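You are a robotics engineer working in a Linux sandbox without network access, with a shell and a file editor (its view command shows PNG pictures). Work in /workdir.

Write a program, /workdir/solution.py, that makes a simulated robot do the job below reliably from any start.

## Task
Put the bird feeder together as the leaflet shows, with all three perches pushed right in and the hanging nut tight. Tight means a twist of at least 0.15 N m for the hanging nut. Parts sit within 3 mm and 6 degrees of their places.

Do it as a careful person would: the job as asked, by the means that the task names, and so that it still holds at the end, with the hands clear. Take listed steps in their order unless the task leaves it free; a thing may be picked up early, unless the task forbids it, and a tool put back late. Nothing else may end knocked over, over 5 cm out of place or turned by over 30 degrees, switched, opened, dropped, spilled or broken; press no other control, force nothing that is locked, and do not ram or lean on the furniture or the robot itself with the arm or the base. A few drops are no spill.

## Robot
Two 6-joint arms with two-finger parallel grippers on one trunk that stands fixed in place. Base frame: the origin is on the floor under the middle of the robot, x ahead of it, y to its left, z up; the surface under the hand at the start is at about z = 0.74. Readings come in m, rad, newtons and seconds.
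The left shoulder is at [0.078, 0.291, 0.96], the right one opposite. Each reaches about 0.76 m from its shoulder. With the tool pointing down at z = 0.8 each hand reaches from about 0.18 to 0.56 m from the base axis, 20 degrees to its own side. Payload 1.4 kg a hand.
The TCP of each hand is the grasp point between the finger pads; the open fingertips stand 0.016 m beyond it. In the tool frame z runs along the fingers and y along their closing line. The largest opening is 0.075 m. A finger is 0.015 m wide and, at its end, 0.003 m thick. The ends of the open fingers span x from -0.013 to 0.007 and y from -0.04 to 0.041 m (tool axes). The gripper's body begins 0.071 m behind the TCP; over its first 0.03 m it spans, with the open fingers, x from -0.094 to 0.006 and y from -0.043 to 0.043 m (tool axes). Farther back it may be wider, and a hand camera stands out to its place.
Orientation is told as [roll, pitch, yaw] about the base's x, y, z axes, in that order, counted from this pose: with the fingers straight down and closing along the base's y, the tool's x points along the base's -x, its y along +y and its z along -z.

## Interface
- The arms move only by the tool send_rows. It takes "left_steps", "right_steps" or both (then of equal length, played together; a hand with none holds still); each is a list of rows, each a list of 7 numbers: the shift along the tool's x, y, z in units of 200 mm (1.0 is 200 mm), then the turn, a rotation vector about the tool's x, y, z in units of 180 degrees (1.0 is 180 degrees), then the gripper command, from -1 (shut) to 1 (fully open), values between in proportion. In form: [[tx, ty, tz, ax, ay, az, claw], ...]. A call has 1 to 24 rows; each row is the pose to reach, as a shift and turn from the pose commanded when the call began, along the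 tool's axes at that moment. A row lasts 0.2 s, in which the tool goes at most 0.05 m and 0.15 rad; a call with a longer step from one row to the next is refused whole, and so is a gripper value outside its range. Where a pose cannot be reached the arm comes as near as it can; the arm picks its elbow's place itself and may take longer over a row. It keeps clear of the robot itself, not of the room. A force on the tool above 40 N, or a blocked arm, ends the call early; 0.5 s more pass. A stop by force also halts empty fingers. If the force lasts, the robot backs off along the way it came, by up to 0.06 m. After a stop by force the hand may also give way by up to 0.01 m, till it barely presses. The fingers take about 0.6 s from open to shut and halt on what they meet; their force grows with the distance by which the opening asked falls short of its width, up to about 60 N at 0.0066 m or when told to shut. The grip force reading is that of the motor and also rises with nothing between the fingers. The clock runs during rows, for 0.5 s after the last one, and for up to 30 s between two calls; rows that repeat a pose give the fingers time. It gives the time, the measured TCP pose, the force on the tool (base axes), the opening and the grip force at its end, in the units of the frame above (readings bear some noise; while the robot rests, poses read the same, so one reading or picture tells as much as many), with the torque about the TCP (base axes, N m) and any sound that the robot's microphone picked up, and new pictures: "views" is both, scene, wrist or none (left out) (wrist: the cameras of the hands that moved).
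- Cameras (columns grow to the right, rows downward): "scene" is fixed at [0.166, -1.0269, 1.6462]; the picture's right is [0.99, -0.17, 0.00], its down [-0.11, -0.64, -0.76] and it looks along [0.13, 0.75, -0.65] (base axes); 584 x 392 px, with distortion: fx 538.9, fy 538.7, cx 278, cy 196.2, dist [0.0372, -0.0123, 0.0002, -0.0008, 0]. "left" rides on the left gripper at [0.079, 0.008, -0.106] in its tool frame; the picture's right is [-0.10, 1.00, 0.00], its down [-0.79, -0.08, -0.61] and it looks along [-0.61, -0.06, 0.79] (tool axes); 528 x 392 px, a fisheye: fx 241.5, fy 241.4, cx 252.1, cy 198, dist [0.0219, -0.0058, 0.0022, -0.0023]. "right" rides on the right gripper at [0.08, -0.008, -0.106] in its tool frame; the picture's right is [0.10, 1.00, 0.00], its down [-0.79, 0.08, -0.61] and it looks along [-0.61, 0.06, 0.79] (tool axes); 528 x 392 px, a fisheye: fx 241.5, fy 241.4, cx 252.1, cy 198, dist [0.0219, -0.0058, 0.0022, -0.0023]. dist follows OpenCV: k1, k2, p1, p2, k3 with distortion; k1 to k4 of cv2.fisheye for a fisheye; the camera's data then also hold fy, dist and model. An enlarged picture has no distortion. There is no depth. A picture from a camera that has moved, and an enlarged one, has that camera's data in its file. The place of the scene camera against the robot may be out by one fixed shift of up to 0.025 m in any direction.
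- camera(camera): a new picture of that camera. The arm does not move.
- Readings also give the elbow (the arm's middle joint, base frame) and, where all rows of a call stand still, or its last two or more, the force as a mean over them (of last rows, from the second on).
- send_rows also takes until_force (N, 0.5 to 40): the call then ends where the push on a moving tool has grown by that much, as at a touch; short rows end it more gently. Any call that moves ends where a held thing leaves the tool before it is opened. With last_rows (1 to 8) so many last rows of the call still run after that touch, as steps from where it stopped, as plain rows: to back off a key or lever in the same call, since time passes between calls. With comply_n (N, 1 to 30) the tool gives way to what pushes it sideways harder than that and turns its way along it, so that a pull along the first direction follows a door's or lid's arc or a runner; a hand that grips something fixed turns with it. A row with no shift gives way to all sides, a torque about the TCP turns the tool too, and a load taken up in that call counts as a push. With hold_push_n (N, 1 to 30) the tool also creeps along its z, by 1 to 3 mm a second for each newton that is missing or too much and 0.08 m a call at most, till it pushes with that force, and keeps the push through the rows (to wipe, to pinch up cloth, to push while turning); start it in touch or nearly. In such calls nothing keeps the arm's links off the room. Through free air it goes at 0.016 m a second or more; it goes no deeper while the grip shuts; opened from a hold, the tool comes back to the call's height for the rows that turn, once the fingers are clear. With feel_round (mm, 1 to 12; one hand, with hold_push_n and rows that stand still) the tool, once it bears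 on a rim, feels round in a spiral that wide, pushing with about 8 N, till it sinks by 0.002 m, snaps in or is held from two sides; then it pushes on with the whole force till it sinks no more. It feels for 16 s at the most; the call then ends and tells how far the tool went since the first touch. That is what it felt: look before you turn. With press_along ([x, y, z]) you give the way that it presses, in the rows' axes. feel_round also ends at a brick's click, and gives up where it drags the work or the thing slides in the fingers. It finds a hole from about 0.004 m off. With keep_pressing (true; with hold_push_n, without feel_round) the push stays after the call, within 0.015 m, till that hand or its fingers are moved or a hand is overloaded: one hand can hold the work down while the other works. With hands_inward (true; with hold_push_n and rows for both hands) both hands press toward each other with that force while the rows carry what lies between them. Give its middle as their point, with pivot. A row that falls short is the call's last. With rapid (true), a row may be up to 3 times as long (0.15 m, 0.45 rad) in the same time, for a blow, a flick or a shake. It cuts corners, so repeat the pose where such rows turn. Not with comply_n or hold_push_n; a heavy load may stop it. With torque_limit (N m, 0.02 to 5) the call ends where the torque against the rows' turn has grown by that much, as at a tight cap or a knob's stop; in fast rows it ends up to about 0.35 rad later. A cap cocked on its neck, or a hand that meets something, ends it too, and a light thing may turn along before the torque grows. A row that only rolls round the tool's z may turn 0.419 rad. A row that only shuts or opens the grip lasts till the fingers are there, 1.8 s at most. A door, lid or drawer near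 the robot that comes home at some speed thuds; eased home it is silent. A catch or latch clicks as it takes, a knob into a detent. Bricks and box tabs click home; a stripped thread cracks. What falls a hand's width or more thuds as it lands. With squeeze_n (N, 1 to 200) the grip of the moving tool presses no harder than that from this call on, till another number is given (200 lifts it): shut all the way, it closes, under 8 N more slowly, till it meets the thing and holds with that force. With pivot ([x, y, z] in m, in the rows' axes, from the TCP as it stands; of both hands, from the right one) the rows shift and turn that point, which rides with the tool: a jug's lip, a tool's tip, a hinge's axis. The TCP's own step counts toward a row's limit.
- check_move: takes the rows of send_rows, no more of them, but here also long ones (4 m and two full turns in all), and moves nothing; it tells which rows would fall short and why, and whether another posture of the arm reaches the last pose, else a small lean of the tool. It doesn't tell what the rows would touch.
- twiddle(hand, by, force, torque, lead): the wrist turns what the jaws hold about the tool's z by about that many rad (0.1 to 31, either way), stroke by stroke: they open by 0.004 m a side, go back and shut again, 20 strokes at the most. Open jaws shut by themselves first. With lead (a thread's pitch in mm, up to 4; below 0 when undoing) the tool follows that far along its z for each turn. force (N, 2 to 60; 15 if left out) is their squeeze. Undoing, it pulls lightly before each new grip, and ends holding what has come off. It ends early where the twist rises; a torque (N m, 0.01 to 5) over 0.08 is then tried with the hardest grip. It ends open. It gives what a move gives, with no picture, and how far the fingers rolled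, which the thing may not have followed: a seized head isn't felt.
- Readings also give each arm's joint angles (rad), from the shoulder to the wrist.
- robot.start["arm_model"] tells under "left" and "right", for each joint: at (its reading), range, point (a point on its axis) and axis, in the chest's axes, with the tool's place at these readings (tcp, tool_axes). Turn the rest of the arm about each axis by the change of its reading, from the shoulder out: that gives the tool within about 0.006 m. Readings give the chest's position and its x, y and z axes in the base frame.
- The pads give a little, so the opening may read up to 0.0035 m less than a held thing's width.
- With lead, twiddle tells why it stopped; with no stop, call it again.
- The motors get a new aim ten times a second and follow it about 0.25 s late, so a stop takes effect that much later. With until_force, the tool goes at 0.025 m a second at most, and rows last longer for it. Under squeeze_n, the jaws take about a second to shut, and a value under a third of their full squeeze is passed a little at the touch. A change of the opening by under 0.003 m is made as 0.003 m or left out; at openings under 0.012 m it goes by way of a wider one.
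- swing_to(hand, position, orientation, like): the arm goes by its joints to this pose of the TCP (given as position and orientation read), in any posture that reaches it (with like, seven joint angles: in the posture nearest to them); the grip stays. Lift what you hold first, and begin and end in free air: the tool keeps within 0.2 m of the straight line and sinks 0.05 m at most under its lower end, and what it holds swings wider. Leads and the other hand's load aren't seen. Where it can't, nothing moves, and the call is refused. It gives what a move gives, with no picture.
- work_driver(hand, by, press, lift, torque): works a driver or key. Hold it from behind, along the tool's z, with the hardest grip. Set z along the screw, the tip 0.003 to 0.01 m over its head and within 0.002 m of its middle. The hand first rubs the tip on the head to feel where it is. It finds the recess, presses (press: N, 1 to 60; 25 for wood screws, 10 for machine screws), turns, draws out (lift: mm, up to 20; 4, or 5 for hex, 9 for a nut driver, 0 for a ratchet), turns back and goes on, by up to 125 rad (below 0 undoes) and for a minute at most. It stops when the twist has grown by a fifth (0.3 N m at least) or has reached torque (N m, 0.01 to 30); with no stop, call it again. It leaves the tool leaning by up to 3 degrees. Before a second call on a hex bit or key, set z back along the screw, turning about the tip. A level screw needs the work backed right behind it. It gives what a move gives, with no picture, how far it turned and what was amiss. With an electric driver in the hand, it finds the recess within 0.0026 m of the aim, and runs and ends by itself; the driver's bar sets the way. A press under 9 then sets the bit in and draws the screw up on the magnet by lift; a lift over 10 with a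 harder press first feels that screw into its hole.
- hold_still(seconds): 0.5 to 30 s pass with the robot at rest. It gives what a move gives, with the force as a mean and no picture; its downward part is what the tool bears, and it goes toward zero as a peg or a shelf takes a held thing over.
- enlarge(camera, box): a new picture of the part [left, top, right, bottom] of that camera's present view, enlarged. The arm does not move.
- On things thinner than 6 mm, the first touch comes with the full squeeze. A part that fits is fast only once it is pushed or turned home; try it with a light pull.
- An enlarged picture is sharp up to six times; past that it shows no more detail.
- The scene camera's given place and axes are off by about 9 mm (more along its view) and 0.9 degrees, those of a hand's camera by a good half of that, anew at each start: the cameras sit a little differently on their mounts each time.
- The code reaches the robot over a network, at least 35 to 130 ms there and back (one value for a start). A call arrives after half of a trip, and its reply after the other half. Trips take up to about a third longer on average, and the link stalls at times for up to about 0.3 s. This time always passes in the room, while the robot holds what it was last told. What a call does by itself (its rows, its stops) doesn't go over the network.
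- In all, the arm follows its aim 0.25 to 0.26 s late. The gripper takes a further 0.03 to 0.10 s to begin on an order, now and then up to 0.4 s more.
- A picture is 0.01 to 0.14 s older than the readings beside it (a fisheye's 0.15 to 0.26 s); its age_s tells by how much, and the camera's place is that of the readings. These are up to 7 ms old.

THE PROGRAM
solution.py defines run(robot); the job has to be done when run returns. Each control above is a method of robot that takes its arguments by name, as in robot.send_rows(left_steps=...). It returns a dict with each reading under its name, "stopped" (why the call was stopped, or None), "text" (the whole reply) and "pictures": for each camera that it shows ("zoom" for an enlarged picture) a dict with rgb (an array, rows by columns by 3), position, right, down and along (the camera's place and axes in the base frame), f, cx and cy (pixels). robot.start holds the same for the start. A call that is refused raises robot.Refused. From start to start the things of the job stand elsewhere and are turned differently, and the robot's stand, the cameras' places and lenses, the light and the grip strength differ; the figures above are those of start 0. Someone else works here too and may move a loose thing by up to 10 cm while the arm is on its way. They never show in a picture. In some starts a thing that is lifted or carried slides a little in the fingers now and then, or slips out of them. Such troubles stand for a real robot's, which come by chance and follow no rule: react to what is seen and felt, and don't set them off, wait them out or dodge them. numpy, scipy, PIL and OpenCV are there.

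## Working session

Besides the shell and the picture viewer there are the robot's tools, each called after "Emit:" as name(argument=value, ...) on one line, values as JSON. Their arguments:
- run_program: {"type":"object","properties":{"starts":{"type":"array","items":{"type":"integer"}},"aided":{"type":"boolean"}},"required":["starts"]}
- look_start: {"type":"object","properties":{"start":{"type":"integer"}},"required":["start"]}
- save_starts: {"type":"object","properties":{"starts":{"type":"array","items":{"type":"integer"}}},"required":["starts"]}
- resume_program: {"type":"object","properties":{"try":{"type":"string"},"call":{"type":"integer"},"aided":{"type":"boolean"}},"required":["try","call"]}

Start 0 reads:
time: 0.0
left_position: [0.2959, 0.1538, 0.9967]
left_orientation: [-0.005, 0.005, 0.002]
left_force: [-0.3, 0.2, -0.4]
left_wrist_torque: [0.03, -0.02, 0.03]
left_finger_gap: 0.075
left_gripper_force: 0.0
left_joint angles: [0.478, 0.169, 0.0, 1.576, 1.4, 1.564, 0.478]
left_elbow: [0.1172, 0.2702, 1.22]
right_position: [0.3074, -0.1276, 0.9722]
right_orientation: [0.009, 0.002, 0.003]
right_force: [0.5, 0.1, 0.2]
right_wrist_torque: [0.01, -0.03, 0.03]
right_finger_gap: 0.075
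right_gripper_force: 0.1
right_joint angles: [0.531, 0.251, 0.0, 1.574, 1.314, 1.562, 0.527]
right_elbow: [0.1341, -0.2571, 1.216]
chest position: [0.0002, -0.0, 0.9599]
chest axes: [[1.0, 0.0004, 0.0], [-0.0004, 1.0, 0.0], [0.0, 0.0, 1.0]]
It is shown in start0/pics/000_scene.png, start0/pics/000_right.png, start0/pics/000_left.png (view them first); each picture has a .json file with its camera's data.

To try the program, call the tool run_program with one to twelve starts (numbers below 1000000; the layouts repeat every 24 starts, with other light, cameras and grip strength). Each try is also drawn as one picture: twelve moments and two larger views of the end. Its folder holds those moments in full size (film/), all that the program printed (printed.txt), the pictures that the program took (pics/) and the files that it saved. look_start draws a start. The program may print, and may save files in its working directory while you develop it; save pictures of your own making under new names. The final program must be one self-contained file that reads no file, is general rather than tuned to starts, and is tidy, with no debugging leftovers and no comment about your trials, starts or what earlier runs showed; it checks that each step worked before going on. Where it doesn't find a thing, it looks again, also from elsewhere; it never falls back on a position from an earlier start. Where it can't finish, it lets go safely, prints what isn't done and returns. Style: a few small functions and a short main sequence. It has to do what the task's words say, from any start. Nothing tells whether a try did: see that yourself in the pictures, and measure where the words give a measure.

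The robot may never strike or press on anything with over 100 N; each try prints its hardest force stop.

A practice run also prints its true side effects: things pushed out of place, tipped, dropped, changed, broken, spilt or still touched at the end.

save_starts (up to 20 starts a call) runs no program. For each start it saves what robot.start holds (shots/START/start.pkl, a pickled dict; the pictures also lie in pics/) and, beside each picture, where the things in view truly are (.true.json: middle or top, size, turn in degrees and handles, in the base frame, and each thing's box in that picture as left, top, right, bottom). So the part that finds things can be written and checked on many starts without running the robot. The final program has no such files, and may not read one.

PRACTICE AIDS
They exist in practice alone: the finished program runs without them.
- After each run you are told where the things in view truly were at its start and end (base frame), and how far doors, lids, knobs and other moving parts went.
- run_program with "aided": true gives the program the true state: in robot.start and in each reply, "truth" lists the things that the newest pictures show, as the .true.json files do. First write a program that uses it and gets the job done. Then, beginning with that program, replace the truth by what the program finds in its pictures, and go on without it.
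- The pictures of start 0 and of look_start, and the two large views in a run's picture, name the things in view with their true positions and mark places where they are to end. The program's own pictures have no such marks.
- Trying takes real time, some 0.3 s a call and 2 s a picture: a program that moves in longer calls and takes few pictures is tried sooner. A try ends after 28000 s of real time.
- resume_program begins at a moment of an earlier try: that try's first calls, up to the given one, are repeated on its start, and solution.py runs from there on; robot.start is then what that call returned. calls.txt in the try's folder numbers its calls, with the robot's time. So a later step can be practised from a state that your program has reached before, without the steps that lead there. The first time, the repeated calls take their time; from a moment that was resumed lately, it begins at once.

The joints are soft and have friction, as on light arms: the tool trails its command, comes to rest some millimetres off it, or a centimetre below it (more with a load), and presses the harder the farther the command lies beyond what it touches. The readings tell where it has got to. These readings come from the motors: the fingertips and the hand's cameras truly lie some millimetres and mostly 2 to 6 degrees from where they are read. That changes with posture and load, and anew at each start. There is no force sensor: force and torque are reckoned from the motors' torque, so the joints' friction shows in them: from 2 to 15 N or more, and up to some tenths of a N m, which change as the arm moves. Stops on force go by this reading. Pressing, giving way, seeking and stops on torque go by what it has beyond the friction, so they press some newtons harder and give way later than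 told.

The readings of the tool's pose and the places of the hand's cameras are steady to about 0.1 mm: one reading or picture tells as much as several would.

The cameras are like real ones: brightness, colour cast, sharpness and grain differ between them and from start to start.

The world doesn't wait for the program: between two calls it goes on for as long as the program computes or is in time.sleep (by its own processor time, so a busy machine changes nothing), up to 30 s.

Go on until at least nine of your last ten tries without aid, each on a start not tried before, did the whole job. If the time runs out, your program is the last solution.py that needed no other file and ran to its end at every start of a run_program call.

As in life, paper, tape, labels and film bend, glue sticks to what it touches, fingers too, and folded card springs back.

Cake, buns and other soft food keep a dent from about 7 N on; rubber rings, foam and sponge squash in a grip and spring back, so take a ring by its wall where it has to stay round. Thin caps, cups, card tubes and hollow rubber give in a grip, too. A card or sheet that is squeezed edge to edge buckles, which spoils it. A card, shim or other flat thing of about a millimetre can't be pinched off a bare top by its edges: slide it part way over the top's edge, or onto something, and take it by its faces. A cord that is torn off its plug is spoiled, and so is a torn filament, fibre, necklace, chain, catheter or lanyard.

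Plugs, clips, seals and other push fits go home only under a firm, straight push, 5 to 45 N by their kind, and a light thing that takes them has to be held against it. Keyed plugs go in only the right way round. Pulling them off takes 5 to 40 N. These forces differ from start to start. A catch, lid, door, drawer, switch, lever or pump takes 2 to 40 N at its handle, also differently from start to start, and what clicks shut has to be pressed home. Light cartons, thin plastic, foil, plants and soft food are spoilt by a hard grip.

```bash
cd /workdir; ls -laR . | head -50; cat start0/pics/*.json; nproc; free -g; python3 -c "import cv2, scipy, numpy; print(cv2.__version__, scipy.__version__, numpy.__version__)"
```

```text
.:
total 16
drwxr-xr-x  4 agent agent 4096 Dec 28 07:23 .
drwxr-xr-x 22 root  root  4096 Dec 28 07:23 ..
drwxr-xr-x  2 agent agent 4096 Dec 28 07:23 pics
drwxr-xr-x  3 agent agent 4096 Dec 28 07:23 start0

./pics:
total 8
drwxr-xr-x 2 agent agent 4096 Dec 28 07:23 .
drwxr-xr-x 4 agent agent 4096 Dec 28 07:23 ..

./start0:
total 12
drwxr-xr-x 3 agent agent 4096 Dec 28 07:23 .
drwxr-xr-x 4 agent agent 4096 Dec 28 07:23 ..
drwxr-xr-x 2 agent agent 4096 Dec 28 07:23 pics

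./start0/pics:
total 952
drwxr-xr-x 2 agent agent   4096 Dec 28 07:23 .
drwxr-xr-x 3 agent agent   4096 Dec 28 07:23 ..
-rw-r--r-- 1 agent agent    276 Jan  1  1970 000_left.json
-rw-r--r-- 1 agent agent 310162 Jan  1  1970 000_left.png
-rw-r--r-- 1 agent agent    276 Jan  1  1970 000_right.json
-rw-r--r-- 1 agent agent 315984 Jan  1  1970 000_right.png
-rw-r--r-- 1 agent agent    277 Jan  1  1970 000_scene.json
-rw-r--r-- 1 agent agent 320355 Jan  1  1970 000_scene.png
{"position": [0.2162, 0.162, 1.1021], "right": [0.0959, 0.9953, -0.0056], "down": [0.7898, -0.0726, 0.6089], "along": [0.6057, -0.0629, -0.7932], "f": 241.5, "cx": 252.1, "cy": 198.0, "fy": 241.4, "dist": [0.0219, -0.0058, 0.0022, -0.0023], "model": "fisheye", "age_s": 0.247}{"position": [0.2282, -0.1367, 1.0782], "right": [-0.1018, 0.9948, 0.0087], "down": [0.7871, 0.0752, 0.6123], "along": [0.6084, 0.0692, -0.7905], "f": 241.5, "cx": 252.1, "cy": 198.0, "fy": 241.4, "dist": [0.0219, -0.0058, 0.0022, -0.0023], "model": "fisheye", "age_s": 0.161}{"position": [0.166, -1.0269, 1.6462], "right": [0.9861, -0.1663, 0.0], "down": [-0.1081, -0.6407, -0.7602], "along": [0.1264, 0.7496, -0.6497], "f": 538.9, "cx": 278.0, "cy": 196.2, "fy": 538.7, "dist": [0.0372, -0.0123, 0.0002, -0.0008, 0], "model": "radial", "age_s": 0.023}2
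               total        used        free      shared  buff/cache   available
Mem:               3           0           3           0           0           3
Swap:              0           0           0
4.12.0 1.16.1 2.3.5
```

View /workdir/start0/pics/000_scene.png

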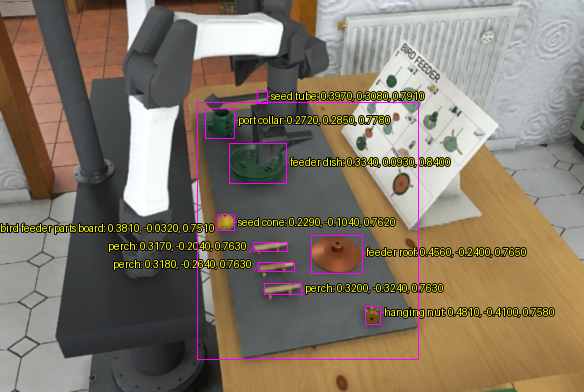

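View /workdir/start0/pics/000_right.png

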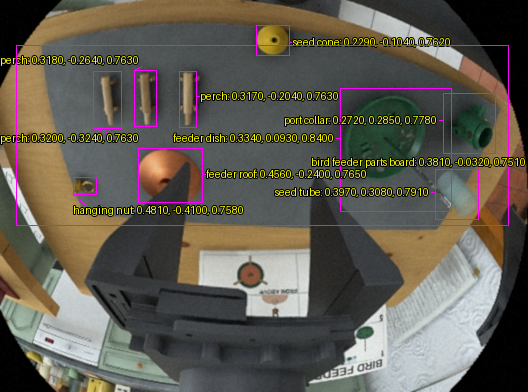

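View /workdir/start0/pics/000_left.png

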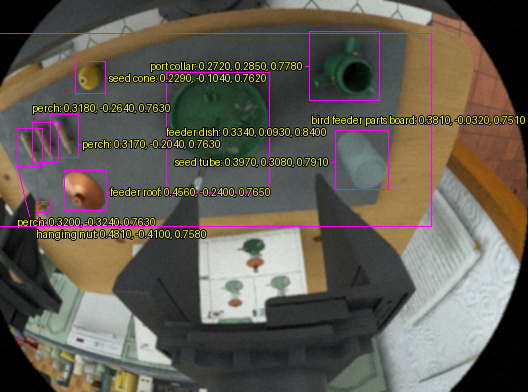

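Emit:
save_starts(starts=[0,1,2,3,4,5,6,7,8,9,10,11])

```text
shots/0: start.pkl, pics/000_scene.true.json, pics/000_right.true.json, pics/000_left.true.json
shots/1: start.pkl, pics/000_scene.true.json, pics/000_right.true.json, pics/000_left.true.json
shots/2: start.pkl, pics/000_scene.true.json, pics/000_right.true.json, pics/000_left.true.json
shots/3: start.pkl, pics/000_scene.true.json, pics/000_right.true.json, pics/000_left.true.json
shots/4: start.pkl, pics/000_scene.true.json, pics/000_right.true.json, pics/000_left.true.json
shots/5: start.pkl, pics/000_scene.true.json, pics/000_right.true.json, pics/000_left.true.json
shots/6: start.pkl, pics/000_scene.true.json, pics/000_right.true.json, pics/000_left.true.json
shots/7: start.pkl, pics/000_scene.true.json, pics/000_right.true.json, pics/000_left.true.json
shots/8: start.pkl, pics/000_scene.true.json, pics/000_right.true.json, pics/000_left.true.json
shots/9: start.pkl, pics/000_scene.true.json, pics/000_right.true.json, pics/000_left.true.json
shots/10: start.pkl, pics/000_scene.true.json, pics/000_right.true.json, pics/000_left.true.json
shots/11: start.pkl, pics/000_scene.true.json, pics/000_right.true.json, pics/000_left.true.json
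```

```bash
cd /workdir; ls -R shots | head -30; cat shots/0/pics/*scene*.true.json; python3 -c "
import pickle
s=pickle.load(open('shots/0/start.pkl','rb'))
for k,v in s.items():
    if k=='pictures':
        for c,p in v.items(): print(c,{a:(b if a!='rgb' else b.shape) for a,b in p.items()})
    else: print(k,':',v)
"
```

```text
shots:
0
1
10
11
2
3
4
5
6
7
8
9

shots/0:
pics
start.pkl

shots/0/pics:
000_left.json
000_left.png
000_left.true.json
000_right.json
000_right.png
000_right.true.json
000_scene.json
000_scene.png
000_scene.true.json

shots/1:
{"time_s": 0.0, "things": [{"name": "feeder dish", "centre": [0.334, 0.093, 0.84], "size": [0.146, 0.146, 0.182], "yaw": 38.0, "tilt": 0, "foot_top_z": [0.749, 0.931], "box": [229, 143, 286, 183]}, {"name": "seed cone", "centre": [0.229, -0.104, 0.762], "size": [0.038, 0.036, 0.027], "yaw": -49.0, "tilt": 0, "foot_top_z": [0.749, 0.776], "box": [217, 214, 234, 230]}, {"name": "port collar", "centre": [0.272, 0.285, 0.778], "size": [0.091, 0.079, 0.059], "yaw": 141.0, "tilt": 0, "foot_top_z": [0.749, 0.808], "box": [205, 108, 234, 138]}, {"name": "perch", "centre": [0.317, -0.204, 0.763], "size": [0.012, 0.012, 0.074], "yaw": -89.0, "tilt": 90, "foot_top_z": [0.757, 0.769], "box": [253, 242, 287, 251]}, {"name": "perch", "centre": [0.318, -0.264, 0.763], "size": [0.012, 0.012, 0.074], "yaw": -89.0, "tilt": 90, "foot_top_z": [0.757, 0.769], "box": [258, 262, 294, 271]}, {"name": "perch", "centre": [0.32, -0.324, 0.763], "size": [0.012, 0.012, 0.074], "yaw": -89.0, "tilt": 90, "foot_top_z": [0.757, 0.769], "box": [264, 283, 301, 294]}, {"name": "seed tube", "centre": [0.397, 0.308, 0.791], "size": [0.055, 0.055, 0.085], "yaw": 46.0, "tilt": 0, "foot_top_z": [0.749, 0.834], "box": [257, 90, 267, 103]}, {"name": "feeder roof",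 "centre": [0.456, -0.24, 0.765], "size": [0.11, 0.11, 0.033], "yaw": -60.0, "tilt": 0, "foot_top_z": [0.749, 0.782], "box": [311, 235, 362, 273]}, {"name": "hanging nut", "centre": [0.481, -0.41, 0.758], "size": [0.031, 0.026, 0.043], "yaw": 156.0, "tilt": 110, "foot_top_z": [0.738, 0.778], "box": [365, 306, 380, 324]}, {"name": "bird feeder parts board", "centre": [0.381, -0.032, 0.751], "size": [0.84, 0.34, 0.022], "yaw": -89.0, "tilt": 0, "foot_top_z": [0.74, 0.761], "box": [197, 102, 418, 359]}]}stopped : None
text : time: 0.0
left_position: [0.2959, 0.1538, 0.9967]
left_orientation: [-0.005, 0.005, 0.002]
left_force: [-0.3, 0.2, -0.4]
left_wrist_torque: [0.03, -0.02, 0.03]
left_finger_gap: 0.075
left_gripper_force: 0.0
left_joint angles: [0.478, 0.169, 0.0, 1.576, 1.4, 1.564, 0.478]
left_elbow: [0.1172, 0.2702, 1.22]
right_position: [0.3074, -0.1276, 0.9722]
right_orientation: [0.009, 0.002, 0.003]
right_force: [0.5, 0.1, 0.2]
right_wrist_torque: [0.01, -0.03, 0.03]
right_finger_gap: 0.075
right_gripper_force: 0.1
right_joint angles: [0.531, 0.251, 0.0, 1.574, 1.314, 1.562, 0.527]
right_elbow: [0.1341, -0.2571, 1.216]
chest position: [0.0002, -0.0, 0.9599]
chest axes: [[1.0, 0.0004, 0.0], [-0.0004, 1.0, 0.0], [0.0, 0.0, 1.0]]
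time : 0.0
left_position : [0.2959, 0.1538, 0.9967]
left_orientation : [-0.005, 0.005, 0.002]
left_force : [-0.3, 0.2, -0.4]
left_wrist_torque : [0.03, -0.02, 0.03]
left_finger_gap : 0.075
left_gripper_force : 0.0
left_joint angles : [0.478, 0.169, 0.0, 1.576, 1.4, 1.564, 0.478]
left_elbow : [0.1172, 0.2702, 1.22]
right_position : [0.3074, -0.1276, 0.9722]
right_orientation : [0.009, 0.002, 0.003]
right_force : [0.5, 0.1, 0.2]
right_wrist_torque : [0.01, -0.03, 0.03]
right_finger_gap : 0.075
right_gripper_force : 0.1
right_joint angles : [0.531, 0.251, 0.0, 1.574, 1.314, 1.562, 0.527]
right_elbow : [0.1341, -0.2571, 1.216]
chest position : [0.0002, -0.0, 0.9599]
chest axes : [[1.0, 0.0004, 0.0], [-0.0004, 1.0, 0.0], [0.0, 0.0, 1.0]]
scene {'position': array([ 0.166 , -1.0269,  1.6462]), 'right': array([ 0.9861, -0.1663,  0.    ]), 'down': array([-0.1081, -0.6407, -0.7602]), 'along': array([ 0.1264,  0.7496, -0.6497]), 'f': 538.9, 'cx': 278.0, 'cy': 196.2, 'fy': 538.7, 'dist': array([ 0.0372, -0.0123,  0.0002, -0.0008,  0.    ]), 'model': 'radial', 'age_s': 0.023, 'rgb': (392, 584, 3)}
right {'position': array([ 0.2282, -0.1367,  1.0782]), 'right': array([-0.1018,  0.9948,  0.0087]), 'down': array([0.7871, 0.0752, 0.6123]), 'along': array([ 0.6084,  0.0692, -0.7905]), 'f': 241.5, 'cx': 252.1, 'cy': 198.0, 'fy': 241.4, 'dist': array([ 0.0219, -0.0058,  0.0022, -0.0023]), 'model': 'fisheye', 'age_s': 0.161, 'rgb': (392, 528, 3)}
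left {'position': array([0.2162, 0.162 , 1.1021]), 'right': array([ 0.0959,  0.9953, -0.0056]), 'down': array([ 0.7898, -0.0726,  0.6089]), 'along': array([ 0.6057, -0.0629, -0.7932]), 'f': 241.5, 'cx': 252.1, 'cy': 198.0, 'fy': 241.4, 'dist': array([ 0.0219, -0.0058,  0.0022, -0.0023]), 'model': 'fisheye', 'age_s': 0.247, 'rgb': (392, 528, 3)}
arm_model : {'left': {'at': [0.47839, 0.16982, 0.0, 1.57533, 1.39888, 1.56451, 0.47909], 'range': [[-2.58309, 3.01942], [-1.53589, 2.05949], [0.0, 0.0], [0.03491, 3.05433], [-1.53589, 1.53589], [0.03491, 3.10669], [-2.05949, 2.05949]], 'point': [[0.06, 0.3, -0.0409], [0.0777, 0.2908, 0.0], [0.0777, 0.2908, 0.0], [0.1173, 0.2702, 0.2602], [0.3408, 0.1544, 0.2768], [0.3757, 0.1363, 0.2027], [0.3405, 0.1543, 0.1675]], 'axis': [[0.0, 0.0, -1.0], [0.4603, 0.8878, 0.0], [0.0, 0.0, 0.0], [0.4603, 0.8878, 0.0], [0.4603, 0.8878, 0.0], [0.8878, -0.4603, -0.0024], [0.0051, 0.0045, 1.0]], 'slides': [False, False, False, False, False, False, False], 'tcp': [0.2958, 0.1537, 0.0367], 'tool_axes': [[-1.0, -0.0007, 0.0051], [-0.0007, 1.0, -0.0045], [-0.0051, -0.0045, -1.0]]}, 'right': {'at': [0.53006, 0.25063, 0.0, 1.57359, 1.31371, 1.56207, 0.52657], 'range': [[-2.58309, 3.01942], [-1.53589, 2.05949], [0.0, 0.0], [0.03491, 3.05433], [-1.53589, 1.53589], [0.03491, 3.10669], [-2.05949, 2.05949]], 'point': [[0.06, -0.3, -0.0409], [0.0772, -0.2899, 0.0], [0.0772, -0.2899, 0.0], [0.1337, -0.2568, 0.2557], [0.3514, -0.1293, 0.2524], [0.3857, -0.1092, 0.1785], [0.3516, -0.1288, 0.1431]], 'axis': [[0.0, 0.0, 1.0], [-0.5055, 0.8628, 0.0], [0.0, 0.0, 0.0], [-0.5055, 0.8628, 0.0], [-0.5055, 0.8628, 0.0], [-0.8628, -0.5055, -0.0036], [-0.0013, 0.0093, -1.0]], 'slides': [False, False, False, False, False, False, False], 'tcp': [0.3074, -0.1277, 0.0122], 'tool_axes':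 [[-1.0, -0.0034, 0.0012], [-0.0034, 1.0, 0.0093], [-0.0013, 0.0093, -1.0]]}}
```

```bash
cd /workdir; python3 -c "
import json,glob
for s in range(12):
    T={}
    for c in ['scene','left','right']:
        for t in json.load(open(f'shots/{s}/pics/000_{c}.true.json'))['things']:
            T[(t['name'],tuple(t['centre']))]=t
    print('---',s)
    for k,t in sorted(T.items()): print('  ',t['name'],t['centre'],t['size'],t['yaw'],t['tilt'],t['foot_top_z'],{a:b for a,b in t.items() if a not in ('name','centre','size','yaw','tilt','foot_top_z','box')})
"
python3 -c "
from PIL import Image
W=Image.new('RGB',(584*3,392*4))
for s in range(12):
    W.paste(Image.open(f'/workdir/shots/{s}/pics/000_scene.png'),((s%3)*584,(s//3)*392))
W.save('/workdir/pics/scenes.png')
"
```

```text
--- 0
   bird feeder parts board [0.381, -0.032, 0.751] [0.84, 0.34, 0.022] -89.0 0 [0.74, 0.761] {}
   feeder dish [0.334, 0.093, 0.84] [0.146, 0.146, 0.182] 38.0 0 [0.749, 0.931] {}
   feeder roof [0.456, -0.24, 0.765] [0.11, 0.11, 0.033] -60.0 0 [0.749, 0.782] {}
   hanging nut [0.481, -0.41, 0.758] [0.031, 0.026, 0.043] 156.0 110 [0.738, 0.778] {}
   perch [0.317, -0.204, 0.763] [0.012, 0.012, 0.074] -89.0 90 [0.757, 0.769] {}
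   perch [0.318, -0.264, 0.763] [0.012, 0.012, 0.074] -89.0 90 [0.757, 0.769] {}
   perch [0.32, -0.324, 0.763] [0.012, 0.012, 0.074] -89.0 90 [0.757, 0.769] {}
   port collar [0.272, 0.285, 0.778] [0.091, 0.079, 0.059] 141.0 0 [0.749, 0.808] {}
   seed cone [0.229, -0.104, 0.762] [0.038, 0.036, 0.027] -49.0 0 [0.749, 0.776] {}
   seed tube [0.397, 0.308, 0.791] [0.055, 0.055, 0.085] 46.0 0 [0.749, 0.834] {}
--- 1
   bird feeder parts board [0.393, 0.053, 0.751] [0.84, 0.34, 0.022] -90.0 0 [0.74, 0.761] {}
   feeder dish [0.445, 0.035, 0.84] [0.146, 0.146, 0.182] 92.0 0 [0.749, 0.931] {}
   feeder roof [0.243, 0.026, 0.765] [0.11, 0.11, 0.033] -159.0 0 [0.749, 0.782] {}
   hanging nut [0.45, -0.235, 0.758] [0.031, 0.026, 0.043] 139.0 110 [0.738, 0.778] {}
   perch [0.323, -0.236, 0.763] [0.012, 0.012, 0.074] -90.0 90 [0.757, 0.769] {}
   perch [0.324, -0.176, 0.763] [0.012, 0.012, 0.074] -90.0 90 [0.757, 0.769] {}
   perch [0.324, -0.116, 0.763] [0.012, 0.012, 0.074] -90.0 90 [0.757, 0.769] {}
   port collar [0.415, 0.224, 0.778] [0.091, 0.079, 0.059] -116.0 0 [0.749, 0.808] {}
   seed cone [0.521, 0.261, 0.762] [0.038, 0.036, 0.027] 98.0 0 [0.749, 0.776] {}
   seed tube [0.415, 0.416, 0.791] [0.055, 0.055, 0.085] 126.0 0 [0.749, 0.834] {}
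--- 2
   bird feeder parts board [0.431, 0.003, 0.751] [0.84, 0.34, 0.022] -89.0 0 [0.74, 0.761] {}
   feeder dish [0.351, 0.061, 0.84] [0.146, 0.146, 0.182] -124.0 0 [0.749, 0.931] {}
   feeder roof [0.545, -0.154, 0.765] [0.11, 0.11, 0.033] -75.0 0 [0.749, 0.782] {}
   hanging nut [0.406, -0.332, 0.758] [0.031, 0.026, 0.043] -70.0 110 [0.738, 0.778] {}
   perch [0.367, -0.169, 0.763] [0.012, 0.012, 0.074] -89.0 90 [0.757, 0.769] {}
   perch [0.368, -0.229, 0.763] [0.012, 0.012, 0.074] -89.0 90 [0.757, 0.769] {}
   perch [0.369, -0.289, 0.763] [0.012, 0.012, 0.074] -89.0 90 [0.757, 0.769] {}
   port collar [0.549, 0.227, 0.778] [0.091, 0.079, 0.059] 9.0 0 [0.749, 0.808] {}
   seed cone [0.548, 0.143, 0.762] [0.038, 0.036, 0.027] 55.0 0 [0.749, 0.776] {}
   seed tube [0.302, 0.217, 0.791] [0.055, 0.055, 0.085] -70.0 0 [0.749, 0.834] {}
--- 3
   bird feeder parts board [0.481, 0.059, 0.751] [0.84, 0.34, 0.022] -91.0 0 [0.74, 0.761] {}
   coffee bean beaker [0.49, -0.7, 0.92] [0.072, 0.072, 0.08] 90.0 0 [0.88, 0.96] {}
   feeder dish [0.39, -0.004, 0.84] [0.146, 0.146, 0.182] 7.0 0 [0.749, 0.931] {}
   feeder roof [0.574, -0.097, 0.765] [0.11, 0.11, 0.033] 131.0 0 [0.749, 0.782] {}
   hanging nut [0.582, -0.3, 0.758] [0.031, 0.026, 0.043] 124.0 110 [0.738, 0.778] {}
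   perch [0.408, -0.23, 0.763] [0.012, 0.012, 0.074] -91.0 90 [0.757, 0.769] {}
   perch [0.409, -0.17, 0.763] [0.012, 0.012, 0.074] -91.0 90 [0.757, 0.769] {}
   perch [0.41, -0.11, 0.763] [0.012, 0.012, 0.074] -91.0 90 [0.757, 0.769] {}
   port collar [0.452, 0.471, 0.778] [0.091, 0.079, 0.059] -168.0 0 [0.749, 0.808] {}
   seed cone [0.361, 0.273, 0.762] [0.038, 0.036, 0.027] -144.0 0 [0.749, 0.776] {}
   seed tube [0.508, 0.332, 0.791] [0.055, 0.055, 0.085] -131.0 0 [0.749, 0.834] {}Traceback (most recent call last):
  File "<string>", line 9, in <module>
    for k,t in sorted(T.items()): print('  ',t['name'],t['centre'],t['size'],t['yaw'],t['tilt'],t['foot_top_z'],{a:b for a,b in t.items() if a not in ('name','centre','size','yaw','tilt','foot_top_z','box')})
                                                                   ~^^^^^^^^
KeyError: 'size'
```

View /workdir/pics/scenes.png

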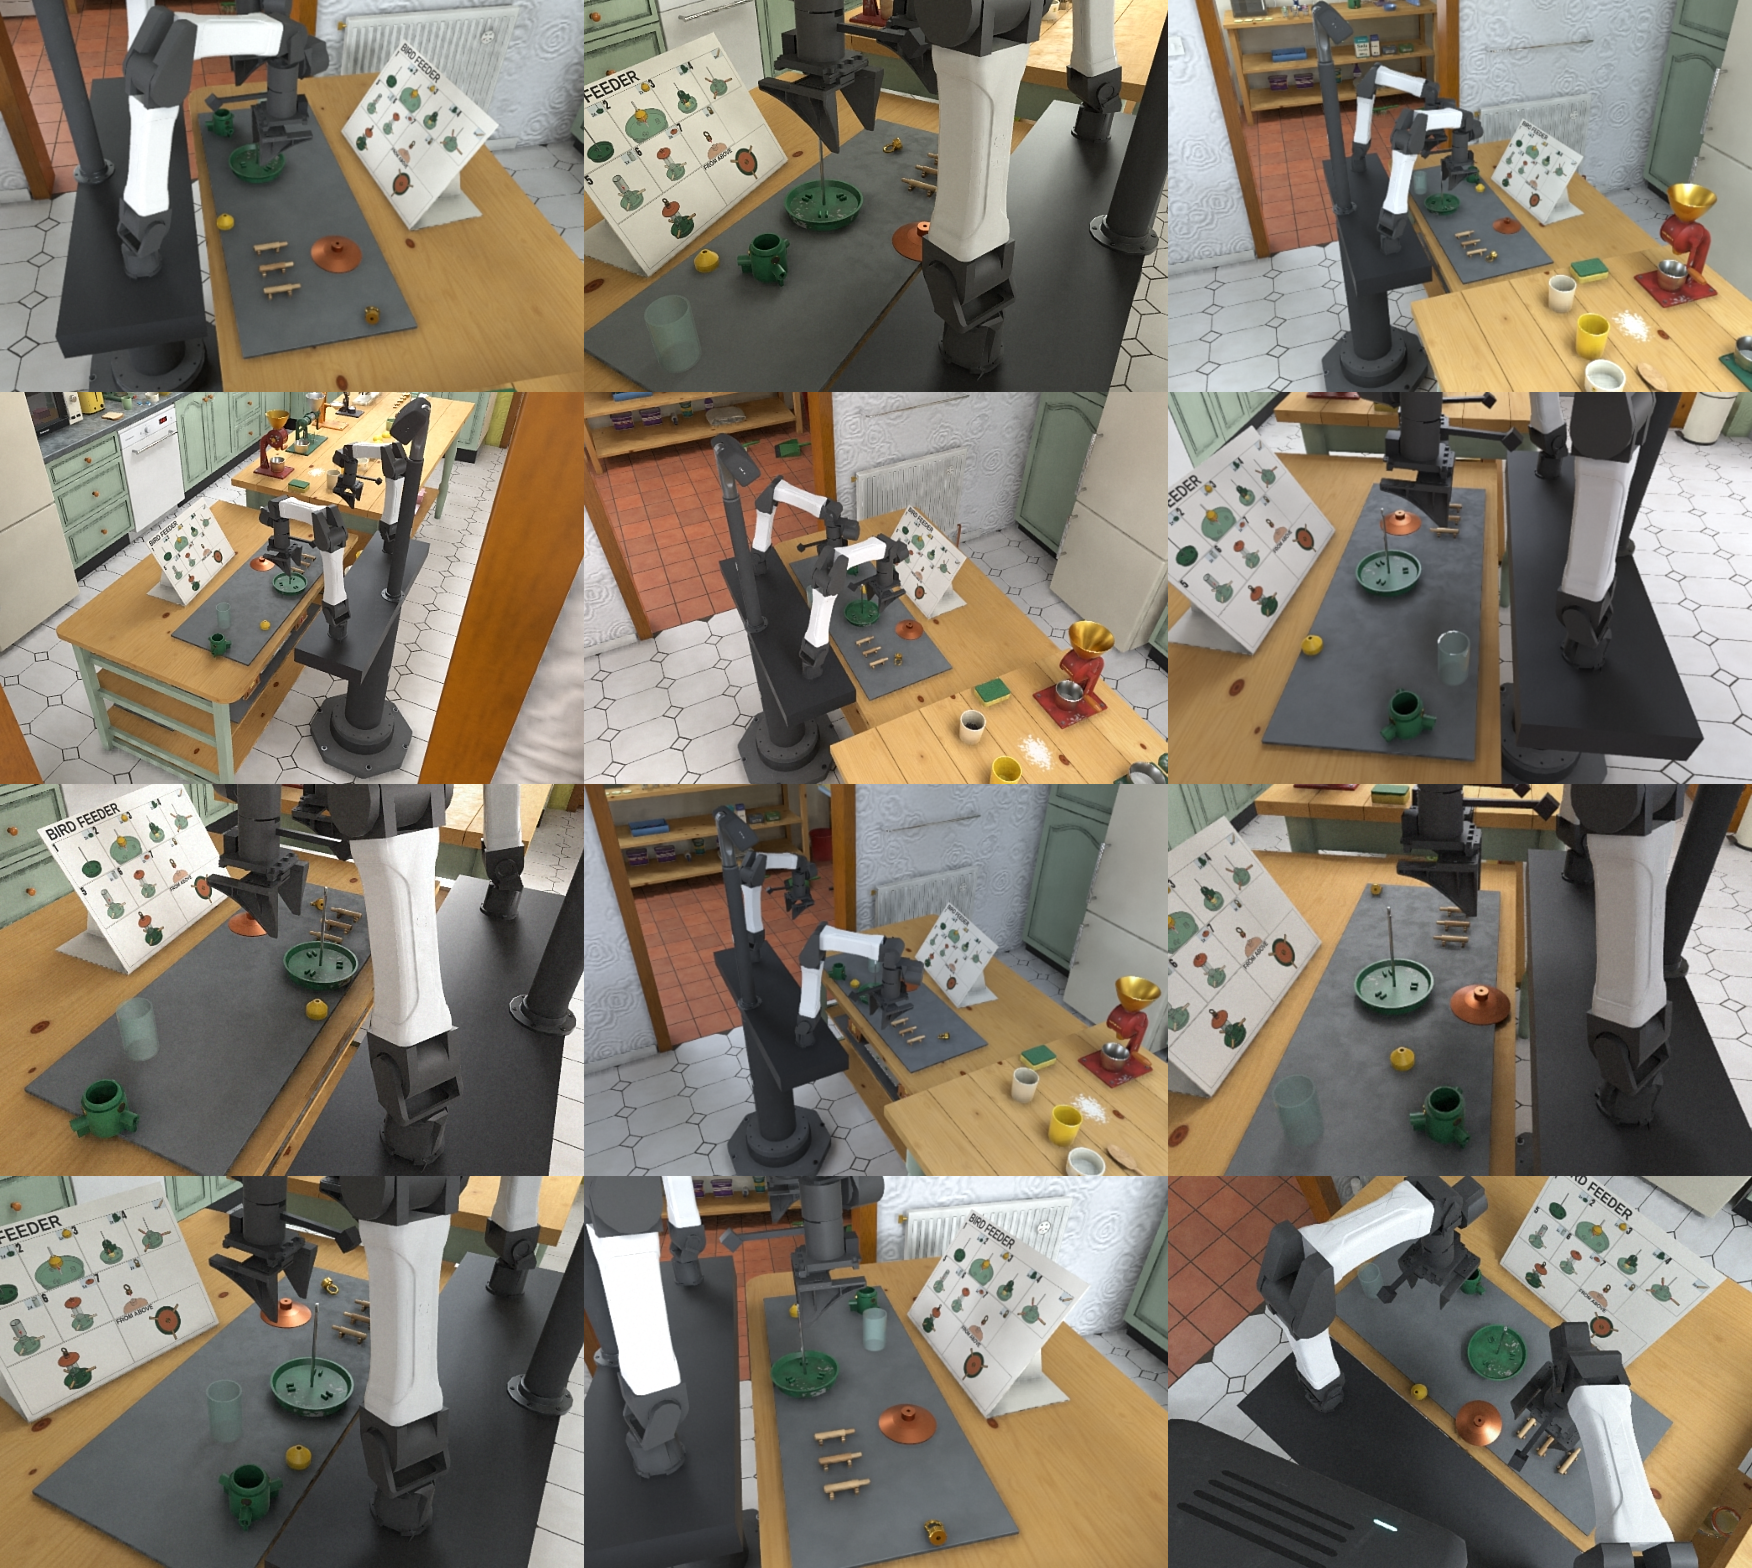

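Emit:
save_starts(starts=[12,13,14,15,16,17,18,19,20,21,22,23])

```text
shots/12: start.pkl, pics/000_scene.true.json, pics/000_right.true.json, pics/000_left.true.json
shots/13: start.pkl, pics/000_scene.true.json, pics/000_right.true.json, pics/000_left.true.json
shots/14: start.pkl, pics/000_scene.true.json, pics/000_right.true.json, pics/000_left.true.json
shots/15: start.pkl, pics/000_scene.true.json, pics/000_right.true.json, pics/000_left.true.json
shots/16: start.pkl, pics/000_scene.true.json, pics/000_right.true.json, pics/000_left.true.json
shots/17: start.pkl, pics/000_scene.true.json, pics/000_right.true.json, pics/000_left.true.json
shots/18: start.pkl, pics/000_scene.true.json, pics/000_right.true.json, pics/000_left.true.json
shots/19: start.pkl, pics/000_scene.true.json, pics/000_right.true.json, pics/000_left.true.json
shots/20: start.pkl, pics/000_scene.true.json, pics/000_right.true.json, pics/000_left.true.json
shots/21: start.pkl, pics/000_scene.true.json, pics/000_right.true.json, pics/000_left.true.json
shots/22: start.pkl, pics/000_scene.true.json, pics/000_right.true.json, pics/000_left.true.json
shots/23: start.pkl, pics/000_scene.true.json, pics/000_right.true.json, pics/000_left.true.json
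```

```bash
cd /workdir; cat > solution.py <<'E'
from PIL import Image
def run(robot):
    def z(cam, box, name):
        r = robot.enlarge(camera=cam, box=box)
        p = r['pictures']['zoom']
        print(name, {k: (v if k != 'rgb' else v.shape) for k, v in p.items()}, r['time'] if 'time' in r else None, r['text'][:200])
        Image.fromarray(p['rgb']).save(name + '.png')
    z('scene', [0, 30, 230, 280], 'leaf')
    z('scene', [10, 60, 110, 160], 'leaf1')
    z('scene', [80, 50, 190, 150], 'leaf2')
    z('scene', [10, 150, 120, 260], 'leaf3')
    z('scene', [90, 120, 200, 220], 'leaf4')
    z('scene', [190, 130, 290, 240], 'dish')
    z('scene', [100, 220, 220, 300], 'collar')
    z('scene', [285, 125, 365, 205], 'nut')
E
```

```text
(no output)
```

Emit:
run_program(starts=[1], aided=true)

```text
start 1: the program ran to its end; ended at 2 s after 8 calls; force stops 0; side effects: none; picture: runs/003_start1/film.png
truly, at the start (base frame, m): feeder dish middle [0.445, 0.035, 0.84], turned 92.0 degrees; seed cone middle [0.521, 0.261, 0.762], turned 98.0 degrees; port collar middle [0.415, 0.224, 0.778], turned -116.0 degrees; perch middle [0.324, -0.116, 0.763], turned -90.0 degrees; perch middle [0.324, -0.176, 0.763], turned -90.0 degrees; perch middle [0.323, -0.236, 0.763], turned -90.0 degrees; seed tube middle [0.415, 0.416, 0.791], turned 126.0 degrees; feeder roof middle [0.243, 0.026, 0.765], turned -159.0 degrees; hanging nut middle [0.45, -0.235, 0.758], turned 139.0 degrees; bird feeder parts board middle [0.393, 0.053, 0.751], turned -90.0 degrees
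truly, at the end (base frame, m): feeder dish middle [0.445, 0.035, 0.84], turned 92.0 degrees; seed cone middle [0.521, 0.261, 0.762], turned 98.0 degrees; port collar middle [0.415, 0.224, 0.778], turned -116.0 degrees; perch middle [0.324, -0.116, 0.763], turned -90.0 degrees; perch middle [0.324, -0.176, 0.763], turned -90.0 degrees; perch middle [0.323, -0.236, 0.763], turned -90.0 degrees; seed tube middle [0.415, 0.416, 0.791], turned 126.0 degrees; feeder roof middle [0.243, 0.026, 0.765], turned -159.0 degrees; hanging nut middle [0.45, -0.235, 0.758], turned 139.0 degrees; bird feeder parts board middle [0.393, 0.053, 0.751], turned -90.0 degrees
5,  0.7095,  1.3236]), 'right': array([-0.8509, -0.5254,  0.    ]), 'down': array([-0.2947,  0.4772, -0.8279]), 'along': array([ 0.435 , -0.7044, -0.5608]), 'f': 845.9, 'cx': 477.6, 'cy': 260.0, 'age_s': 0.065, 'rgb': (391, 584, 3)} None 1.57 times; it has an f, cx and cy of its own
leaf1 {'position': array([-0.0495,  0.7095,  1.3236]), 'right': array([-0.8509, -0.5254,  0.    ]), 'down': array([-0.2947,  0.4772, -0.8279]), 'along': array([ 0.435 , -0.7044, -0.5608]), 'f': 2120.5, 'cx': 1142.6, 'cy': 532.8, 'age_s': 0.07, 'rgb': (391, 584, 3)} None 3.93 times; it has an f, cx and cy of its own
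leaf2 {'position': array([-0.0495,  0.7095,  1.3236]), 'right': array([-0.8509, -0.5254,  0.    ]), 'down': array([-0.2947,  0.4772, -0.8279]), 'along': array([ 0.435 , -0.7044, -0.5608]), 'f': 2115.2, 'cx': 850.2, 'cy': 571.9, 'age_s': 0.1, 'rgb': (391, 584, 3)} None 3.93 times; it has an f, cx and cy of its own
leaf3 {'position': array([-0.0495,  0.7095,  1.3236]), 'right': array([-0.8509, -0.5254,  0.    ]), 'down': array([-0.2947,  0.4772, -0.8279]), 'along': array([ 0.435 , -0.7044, -0.5608]), 'f': 1924.8, 'cx': 1046.9, 'cy': 164.4, 'age_s': 0.111, 'rgb': (391, 584, 3)} None 3.57 times; it has an f, cx and cy of its own
leaf4 {'position': array([-0.0495,  0.7095,  1.3236]), 'right': array([-0.8509, -0.5254,  0.    ]), 'down': array([-0.2947,  0.4772, -0.8279]), 'along': array([ 0.435 , -0.7044, -0.5608]), 'f': 2113.4, 'cx': 811.2, 'cy': 298.2, 'age_s': 0.066, 'rgb': (391, 584, 3)} None 3.92 times; it has an f, cx and cy of its own
dish {'position': array([-0.0495,  0.7095,  1.3236]), 'right': array([-0.8509, -0.5254,  0.    ]), 'down': array([-0.2947,  0.4772, -0.8279]), 'along': array([ 0.435 , -0.7044, -0.5608]), 'f': 1917.5, 'cx': 426.8, 'cy': 235.5, 'age_s': 0.086, 'rgb': (391, 584, 3)} None 3.56 times; it has an f, cx and cy of its own
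collar {'position': array([-0.0495,  0.7095,  1.3236]), 'right': array([-0.8509, -0.5254,  0.    ]), 'down': array([-0.2947,  0.4772, -0.8279]), 'along': array([ 0.435 , -0.7044, -0.5608]), 'f': 2638.0, 'cx': 867.1, 'cy': -115.8, 'age_s': 0.131, 'rgb': (391, 584, 3)} None 4.90 times; it has an f, cx and cy of its own
nut {'position': array([-0.0495,  0.7095,  1.3236]), 'right': array([-0.8509, -0.5254,  0.    ]), 'down': array([-0.2947,  0.4772, -0.8279]), 'along': array([ 0.435 , -0.7044, -0.5608]), 'f': 2639.6, 'cx': 61.8, 'cy': 348.4, 'age_s': 0.125, 'rgb': (391, 584, 3)} None 4.90 times; it has an f, cx and cy of its own
```

```bash
cd /workdir; ls -R runs | head -60; cat runs/003_start1/calls.txt; cat > mont.py <<'E'
import sys
from PIL import Image, ImageDraw
import os
def mont(files,out,cols=3,scale=1.0):
    ims=[Image.open(f).convert('RGB') for f in files]
    ims=[i.resize((int(i.width*scale),int(i.height*scale)),Image.LANCZOS) if scale!=1 else i for i in ims]
    w=max(i.width for i in ims);h=max(i.height for i in ims)
    W=Image.new('RGB',(w*cols,h*((len(ims)+cols-1)//cols)))
    for k,i in enumerate(ims):
        ImageDraw.Draw(i).text((3,3),os.path.basename(files[k]),fill=(255,255,0))
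        W.paste(i,((k%cols)*w,(k//cols)*h))
    W.save(out)
if __name__=='__main__':
    mont(sys.argv[3:],'/workdir/pics/m.png',int(sys.argv[1]),float(sys.argv[2]))
E
cd runs/003_start1; python3 ../../mont.py 3 1 leaf.png leaf1.png leaf2.png leaf3.png leaf4.png dish.png collar.png nut.png
cd /workdir; python3 -c "
import json,glob
for s in range(24):
    T={}
    for c in ['scene','left','right']:
        for t in json.load(open(f'shots/{s}/pics/000_{c}.true.json'))['things']:
            if 'size' in t and any(w in t['name'] for w in ['feeder','perch','seed','port','nut','leaf']): T[(t['name'],tuple(t['centre']))]=t
    print(s,'; '.join('%s %.3f %.3f %d'%(t['name'].split()[-1],t['centre'][0],t['centre'][1],t['yaw'])+(' T%d'%t['tilt'] if 'nut' in t['name'] else '') for k,t in sorted(T.items())), {t['foot_top_z'][0] for t in T.values() if 'board' in t['name']})
"
```

```text
runs:
003_start1

runs/003_start1:
calls.txt
collar.png
dish.png
film
film.png
leaf.png
leaf1.png
leaf2.png
leaf3.png
leaf4.png
nut.png
pics
printed.txt
solution.py

runs/003_start1/film:
00_0s.png
01_0s.png
02_0s.png
03_0s.png
04_0s.png
05_0s.png
06_2s.png
07_2s.png
08_2s.png
09_2s.png
10_2s.png
11_2s.png

runs/003_start1/pics:
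000_left.json
000_left.png
000_right.json
000_right.png
000_scene.json
000_scene.png
001_zoom.json
001_zoom.png
002_zoom.json
002_zoom.png
003_zoom.json
003_zoom.png
004_zoom.json
004_zoom.png
005_zoom.json
005_zoom.png
006_zoom.json
006_zoom.png
007_zoom.json
007_zoom.png
008_zoom.json
008_zoom.png
1 0.1 s enlarge
2 0.3 s enlarge
3 0.6 s enlarge
4 0.8 s enlarge
5 1.0 s enlarge
6 1.2 s enlarge
7 1.5 s enlarge
8 1.8 s enlarge
0 board 0.381 -0.032 -89; dish 0.334 0.093 38; roof 0.456 -0.240 -60; nut 0.481 -0.410 156 T110; perch 0.317 -0.204 -89; perch 0.318 -0.264 -89; perch 0.320 -0.324 -89; collar 0.272 0.285 141; cone 0.229 -0.104 -49; tube 0.397 0.308 46 {0.74}
1 board 0.393 0.053 -90; dish 0.445 0.035 92; roof 0.243 0.026 -159; nut 0.450 -0.235 139 T110; perch 0.323 -0.236 -90; perch 0.324 -0.176 -90; perch 0.324 -0.116 -90; collar 0.415 0.224 -116; cone 0.521 0.261 98; tube 0.415 0.416 126 {0.74}
2 board 0.431 0.003 -89; dish 0.351 0.061 -124; roof 0.545 -0.154 -75; nut 0.406 -0.332 -70 T110; perch 0.367 -0.169 -89; perch 0.368 -0.229 -89; perch 0.369 -0.289 -89; collar 0.549 0.227 9; cone 0.548 0.143 55; tube 0.302 0.217 -70 {0.74}
3 board 0.481 0.059 -91; dish 0.390 -0.004 7; roof 0.574 -0.097 131; nut 0.582 -0.300 124 T110; perch 0.408 -0.230 -91; perch 0.409 -0.170 -91; perch 0.410 -0.110 -91; collar 0.452 0.471 -168; cone 0.361 0.273 -144; tube 0.508 0.332 -131 {0.74}
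4 leaflet 0.696 0.060 -88; board 0.390 0.005 -90; dish 0.375 -0.027 -86; roof 0.509 -0.179 -97; nut 0.391 -0.305 -34 T110; perch 0.321 -0.285 -90; perch 0.321 -0.225 -90; perch 0.321 -0.165 -90; collar 0.463 0.255 120; cone 0.451 0.106 5; tube 0.225 0.120 -85 {0.74}
5 board 0.388 0.014 -90; dish 0.429 0.022 -77; roof 0.439 -0.198 99; nut 0.402 -0.324 -17 T110; perch 0.317 -0.275 -90; perch 0.318 -0.215 -90; perch 0.318 -0.155 -90; collar 0.327 0.385 -99; cone 0.539 0.238 87; tube 0.266 0.276 69 {0.74}
6 board 0.439 -0.026 -89; dish 0.339 -0.093 172; roof 0.549 -0.188 -8; nut 0.454 -0.334 55 T110; perch 0.373 -0.197 -89; perch 0.374 -0.257 -89; perch 0.375 -0.317 -89; collar 0.440 0.382 -85; cone 0.291 0.030 116; tube 0.503 0.249 160 {0.74}
7 dish 0.468 -0.047 101; roof 0.633 -0.025 -82; nut 0.575 -0.397 -134 T110; perch 0.470 -0.310 -90; perch 0.470 -0.250 -90; perch 0.471 -0.370 -90; collar 0.388 0.165 -107; cone 0.430 0.069 -3; tube 0.563 0.142 158 set()
8 board 0.387 -0.002 -90; dish 0.407 -0.002 -90; roof 0.245 0.015 -120; nut 0.525 -0.381 7 T110; perch 0.319 -0.173 -90; perch 0.320 -0.293 -90; perch 0.320 -0.233 -90; collar 0.288 0.284 103; cone 0.361 0.169 133; tube 0.474 0.310 110 {0.74}
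9 leaflet 0.710 0.114 -103; board 0.376 0.019 -90; dish 0.296 0.043 131; roof 0.461 -0.164 -109; nut 0.420 -0.306 -112 T110; perch 0.308 -0.151 -90; perch 0.309 -0.271 -90; perch 0.309 -0.211 -90; collar 0.270 0.307 85; cone 0.241 0.199 -175; tube 0.372 0.200 -163 {0.74}
10 board 0.395 -0.042 -90; dish 0.296 -0.017 -62; roof 0.468 -0.202 -17; nut 0.437 -0.437 173 T110; perch 0.325 -0.332 -90; perch 0.325 -0.272 -90; perch 0.325 -0.212 -90; collar 0.485 0.246 -96; cone 0.309 0.268 -158; tube 0.472 0.077 94 {0.74}
11 leaflet 0.698 0.038 -95; board 0.389 0.098 -91; dish 0.409 0.097 -91; roof 0.249 0.023 -107; nut 0.462 -0.238 164 T110; perch 0.314 -0.191 -91; perch 0.316 -0.131 -91; perch 0.317 -0.071 -91; collar 0.510 0.279 -123; cone 0.210 0.181 5; tube 0.343 0.455 146 {0.74}
12 board 0.390 -0.045 -90; dish 0.385 0.001 12; roof 0.493 -0.262 153; nut 0.529 -0.416 57 T110; perch 0.321 -0.335 -90; perch 0.321 -0.275 -90; perch 0.321 -0.215 -90; collar 0.470 0.154 164; cone 0.211 -0.152 -88; tube 0.225 0.007 72 {0.74}
13 dish 0.483 -0.054 81; roof 0.654 -0.381 87; nut 0.509 -0.455 135 T110; perch 0.422 -0.283 -90; perch 0.422 -0.223 -90; perch 0.423 -0.343 -90; collar 0.509 0.140 49; cone 0.358 0.017 94; tube 0.519 0.337 134 set()
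14 board 0.490 0.055 -90; dish 0.511 0.084 113; roof 0.524 -0.358 -94; nut 0.526 -0.254 16 T110; perch 0.421 -0.235 -90; perch 0.421 -0.175 -90; perch 0.421 -0.115 -90; collar 0.484 0.429 -168; cone 0.372 0.009 -27; tube 0.301 0.114 -61 {0.74}
15 leaflet 0.653 -0.009 -79; board 0.328 0.020 -90; dish 0.308 0.050 -149; roof 0.380 -0.227 -166; nut 0.420 -0.370 162 T110; perch 0.261 -0.210 -90; perch 0.261 -0.150 -90; perch 0.262 -0.270 -90; collar 0.255 0.396 -104; cone 0.349 0.195 143; tube 0.377 0.405 144 {0.74}
16 leaflet 0.645 0.135 -96; board 0.333 0.076 -90; dish 0.252 0.068 -42; roof 0.447 -0.110 99; nut 0.294 -0.253 -88 T110; perch 0.262 -0.214 -90; perch 0.263 -0.154 -90; perch 0.263 -0.094 -90; collar 0.449 0.221 99; cone 0.244 0.321 158; tube 0.381 0.420 -155 {0.74}
17 leaflet 0.653 0.018 -87; board 0.340 0.005 -90; dish 0.350 -0.005 -22; roof 0.443 -0.196 -132; nut 0.373 -0.318 144 T110; perch 0.271 -0.285 -90; perch 0.271 -0.225 -90; perch 0.271 -0.165 -90; collar 0.376 0.193 -1; cone 0.235 0.237 -47; tube 0.312 0.357 167 {0.74}
18 board 0.437 0.011 -89; dish 0.457 0.011 -89; roof 0.286 -0.011 -144; nut 0.448 -0.384 67 T110; perch 0.371 -0.161 -89; perch 0.372 -0.221 -89; perch 0.373 -0.281 -89; collar 0.551 0.276 -162; cone 0.574 0.124 51; tube 0.440 0.350 40 {0.74}
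19 board 0.440 0.005 -90; dish 0.476 0.033 -80; roof 0.613 -0.301 150; nut 0.445 -0.358 -26 T110; perch 0.371 -0.285 -90; perch 0.371 -0.225 -90; perch 0.371 -0.165 -90; collar 0.355 0.303 -82; cone 0.312 -0.048 103; tube 0.335 0.069 -120 {0.74}
20 leaflet 0.672 0.054 -95; board 0.340 0.055 -90; dish 0.263 0.059 -37; roof 0.399 -0.138 47; nut 0.366 -0.338 -61 T110; perch 0.271 -0.235 -90; perch 0.271 -0.175 -90; perch 0.271 -0.115 -90; collar 0.366 0.420 50; cone 0.444 0.092 -32; tube 0.260 0.306 95 {0.74}
21 board 0.440 0.053 -89; dish 0.409 0.036 76; roof 0.616 -0.273 159; nut 0.516 -0.334 106 T110; perch 0.375 -0.118 -89; perch 0.376 -0.178 -89; perch 0.377 -0.238 -89; collar 0.429 0.387 83; cone 0.376 0.285 6; tube 0.279 0.285 148 {0.74}
22 leaflet 0.694 0.003 -87; board 0.390 -0.095 -90; dish 0.339 -0.063 82; roof 0.456 -0.315 41; nut 0.381 -0.425 -79 T110; perch 0.321 -0.385 -90; perch 0.321 -0.325 -90; perch 0.321 -0.265 -90; collar 0.496 0.055 115; cone 0.212 0.014 100; tube 0.468 0.177 33 {0.74}
23 board 0.490 -0.045 -90; dish 0.499 -0.073 88; roof 0.590 -0.286 31; nut 0.592 -0.423 -65 T110; perch 0.421 -0.335 -90; perch 0.421 -0.275 -90; perch 0.421 -0.215 -90; collar 0.531 0.145 -156; cone 0.388 0.226 97; tube 0.356 0.112 63 {0.74}
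```

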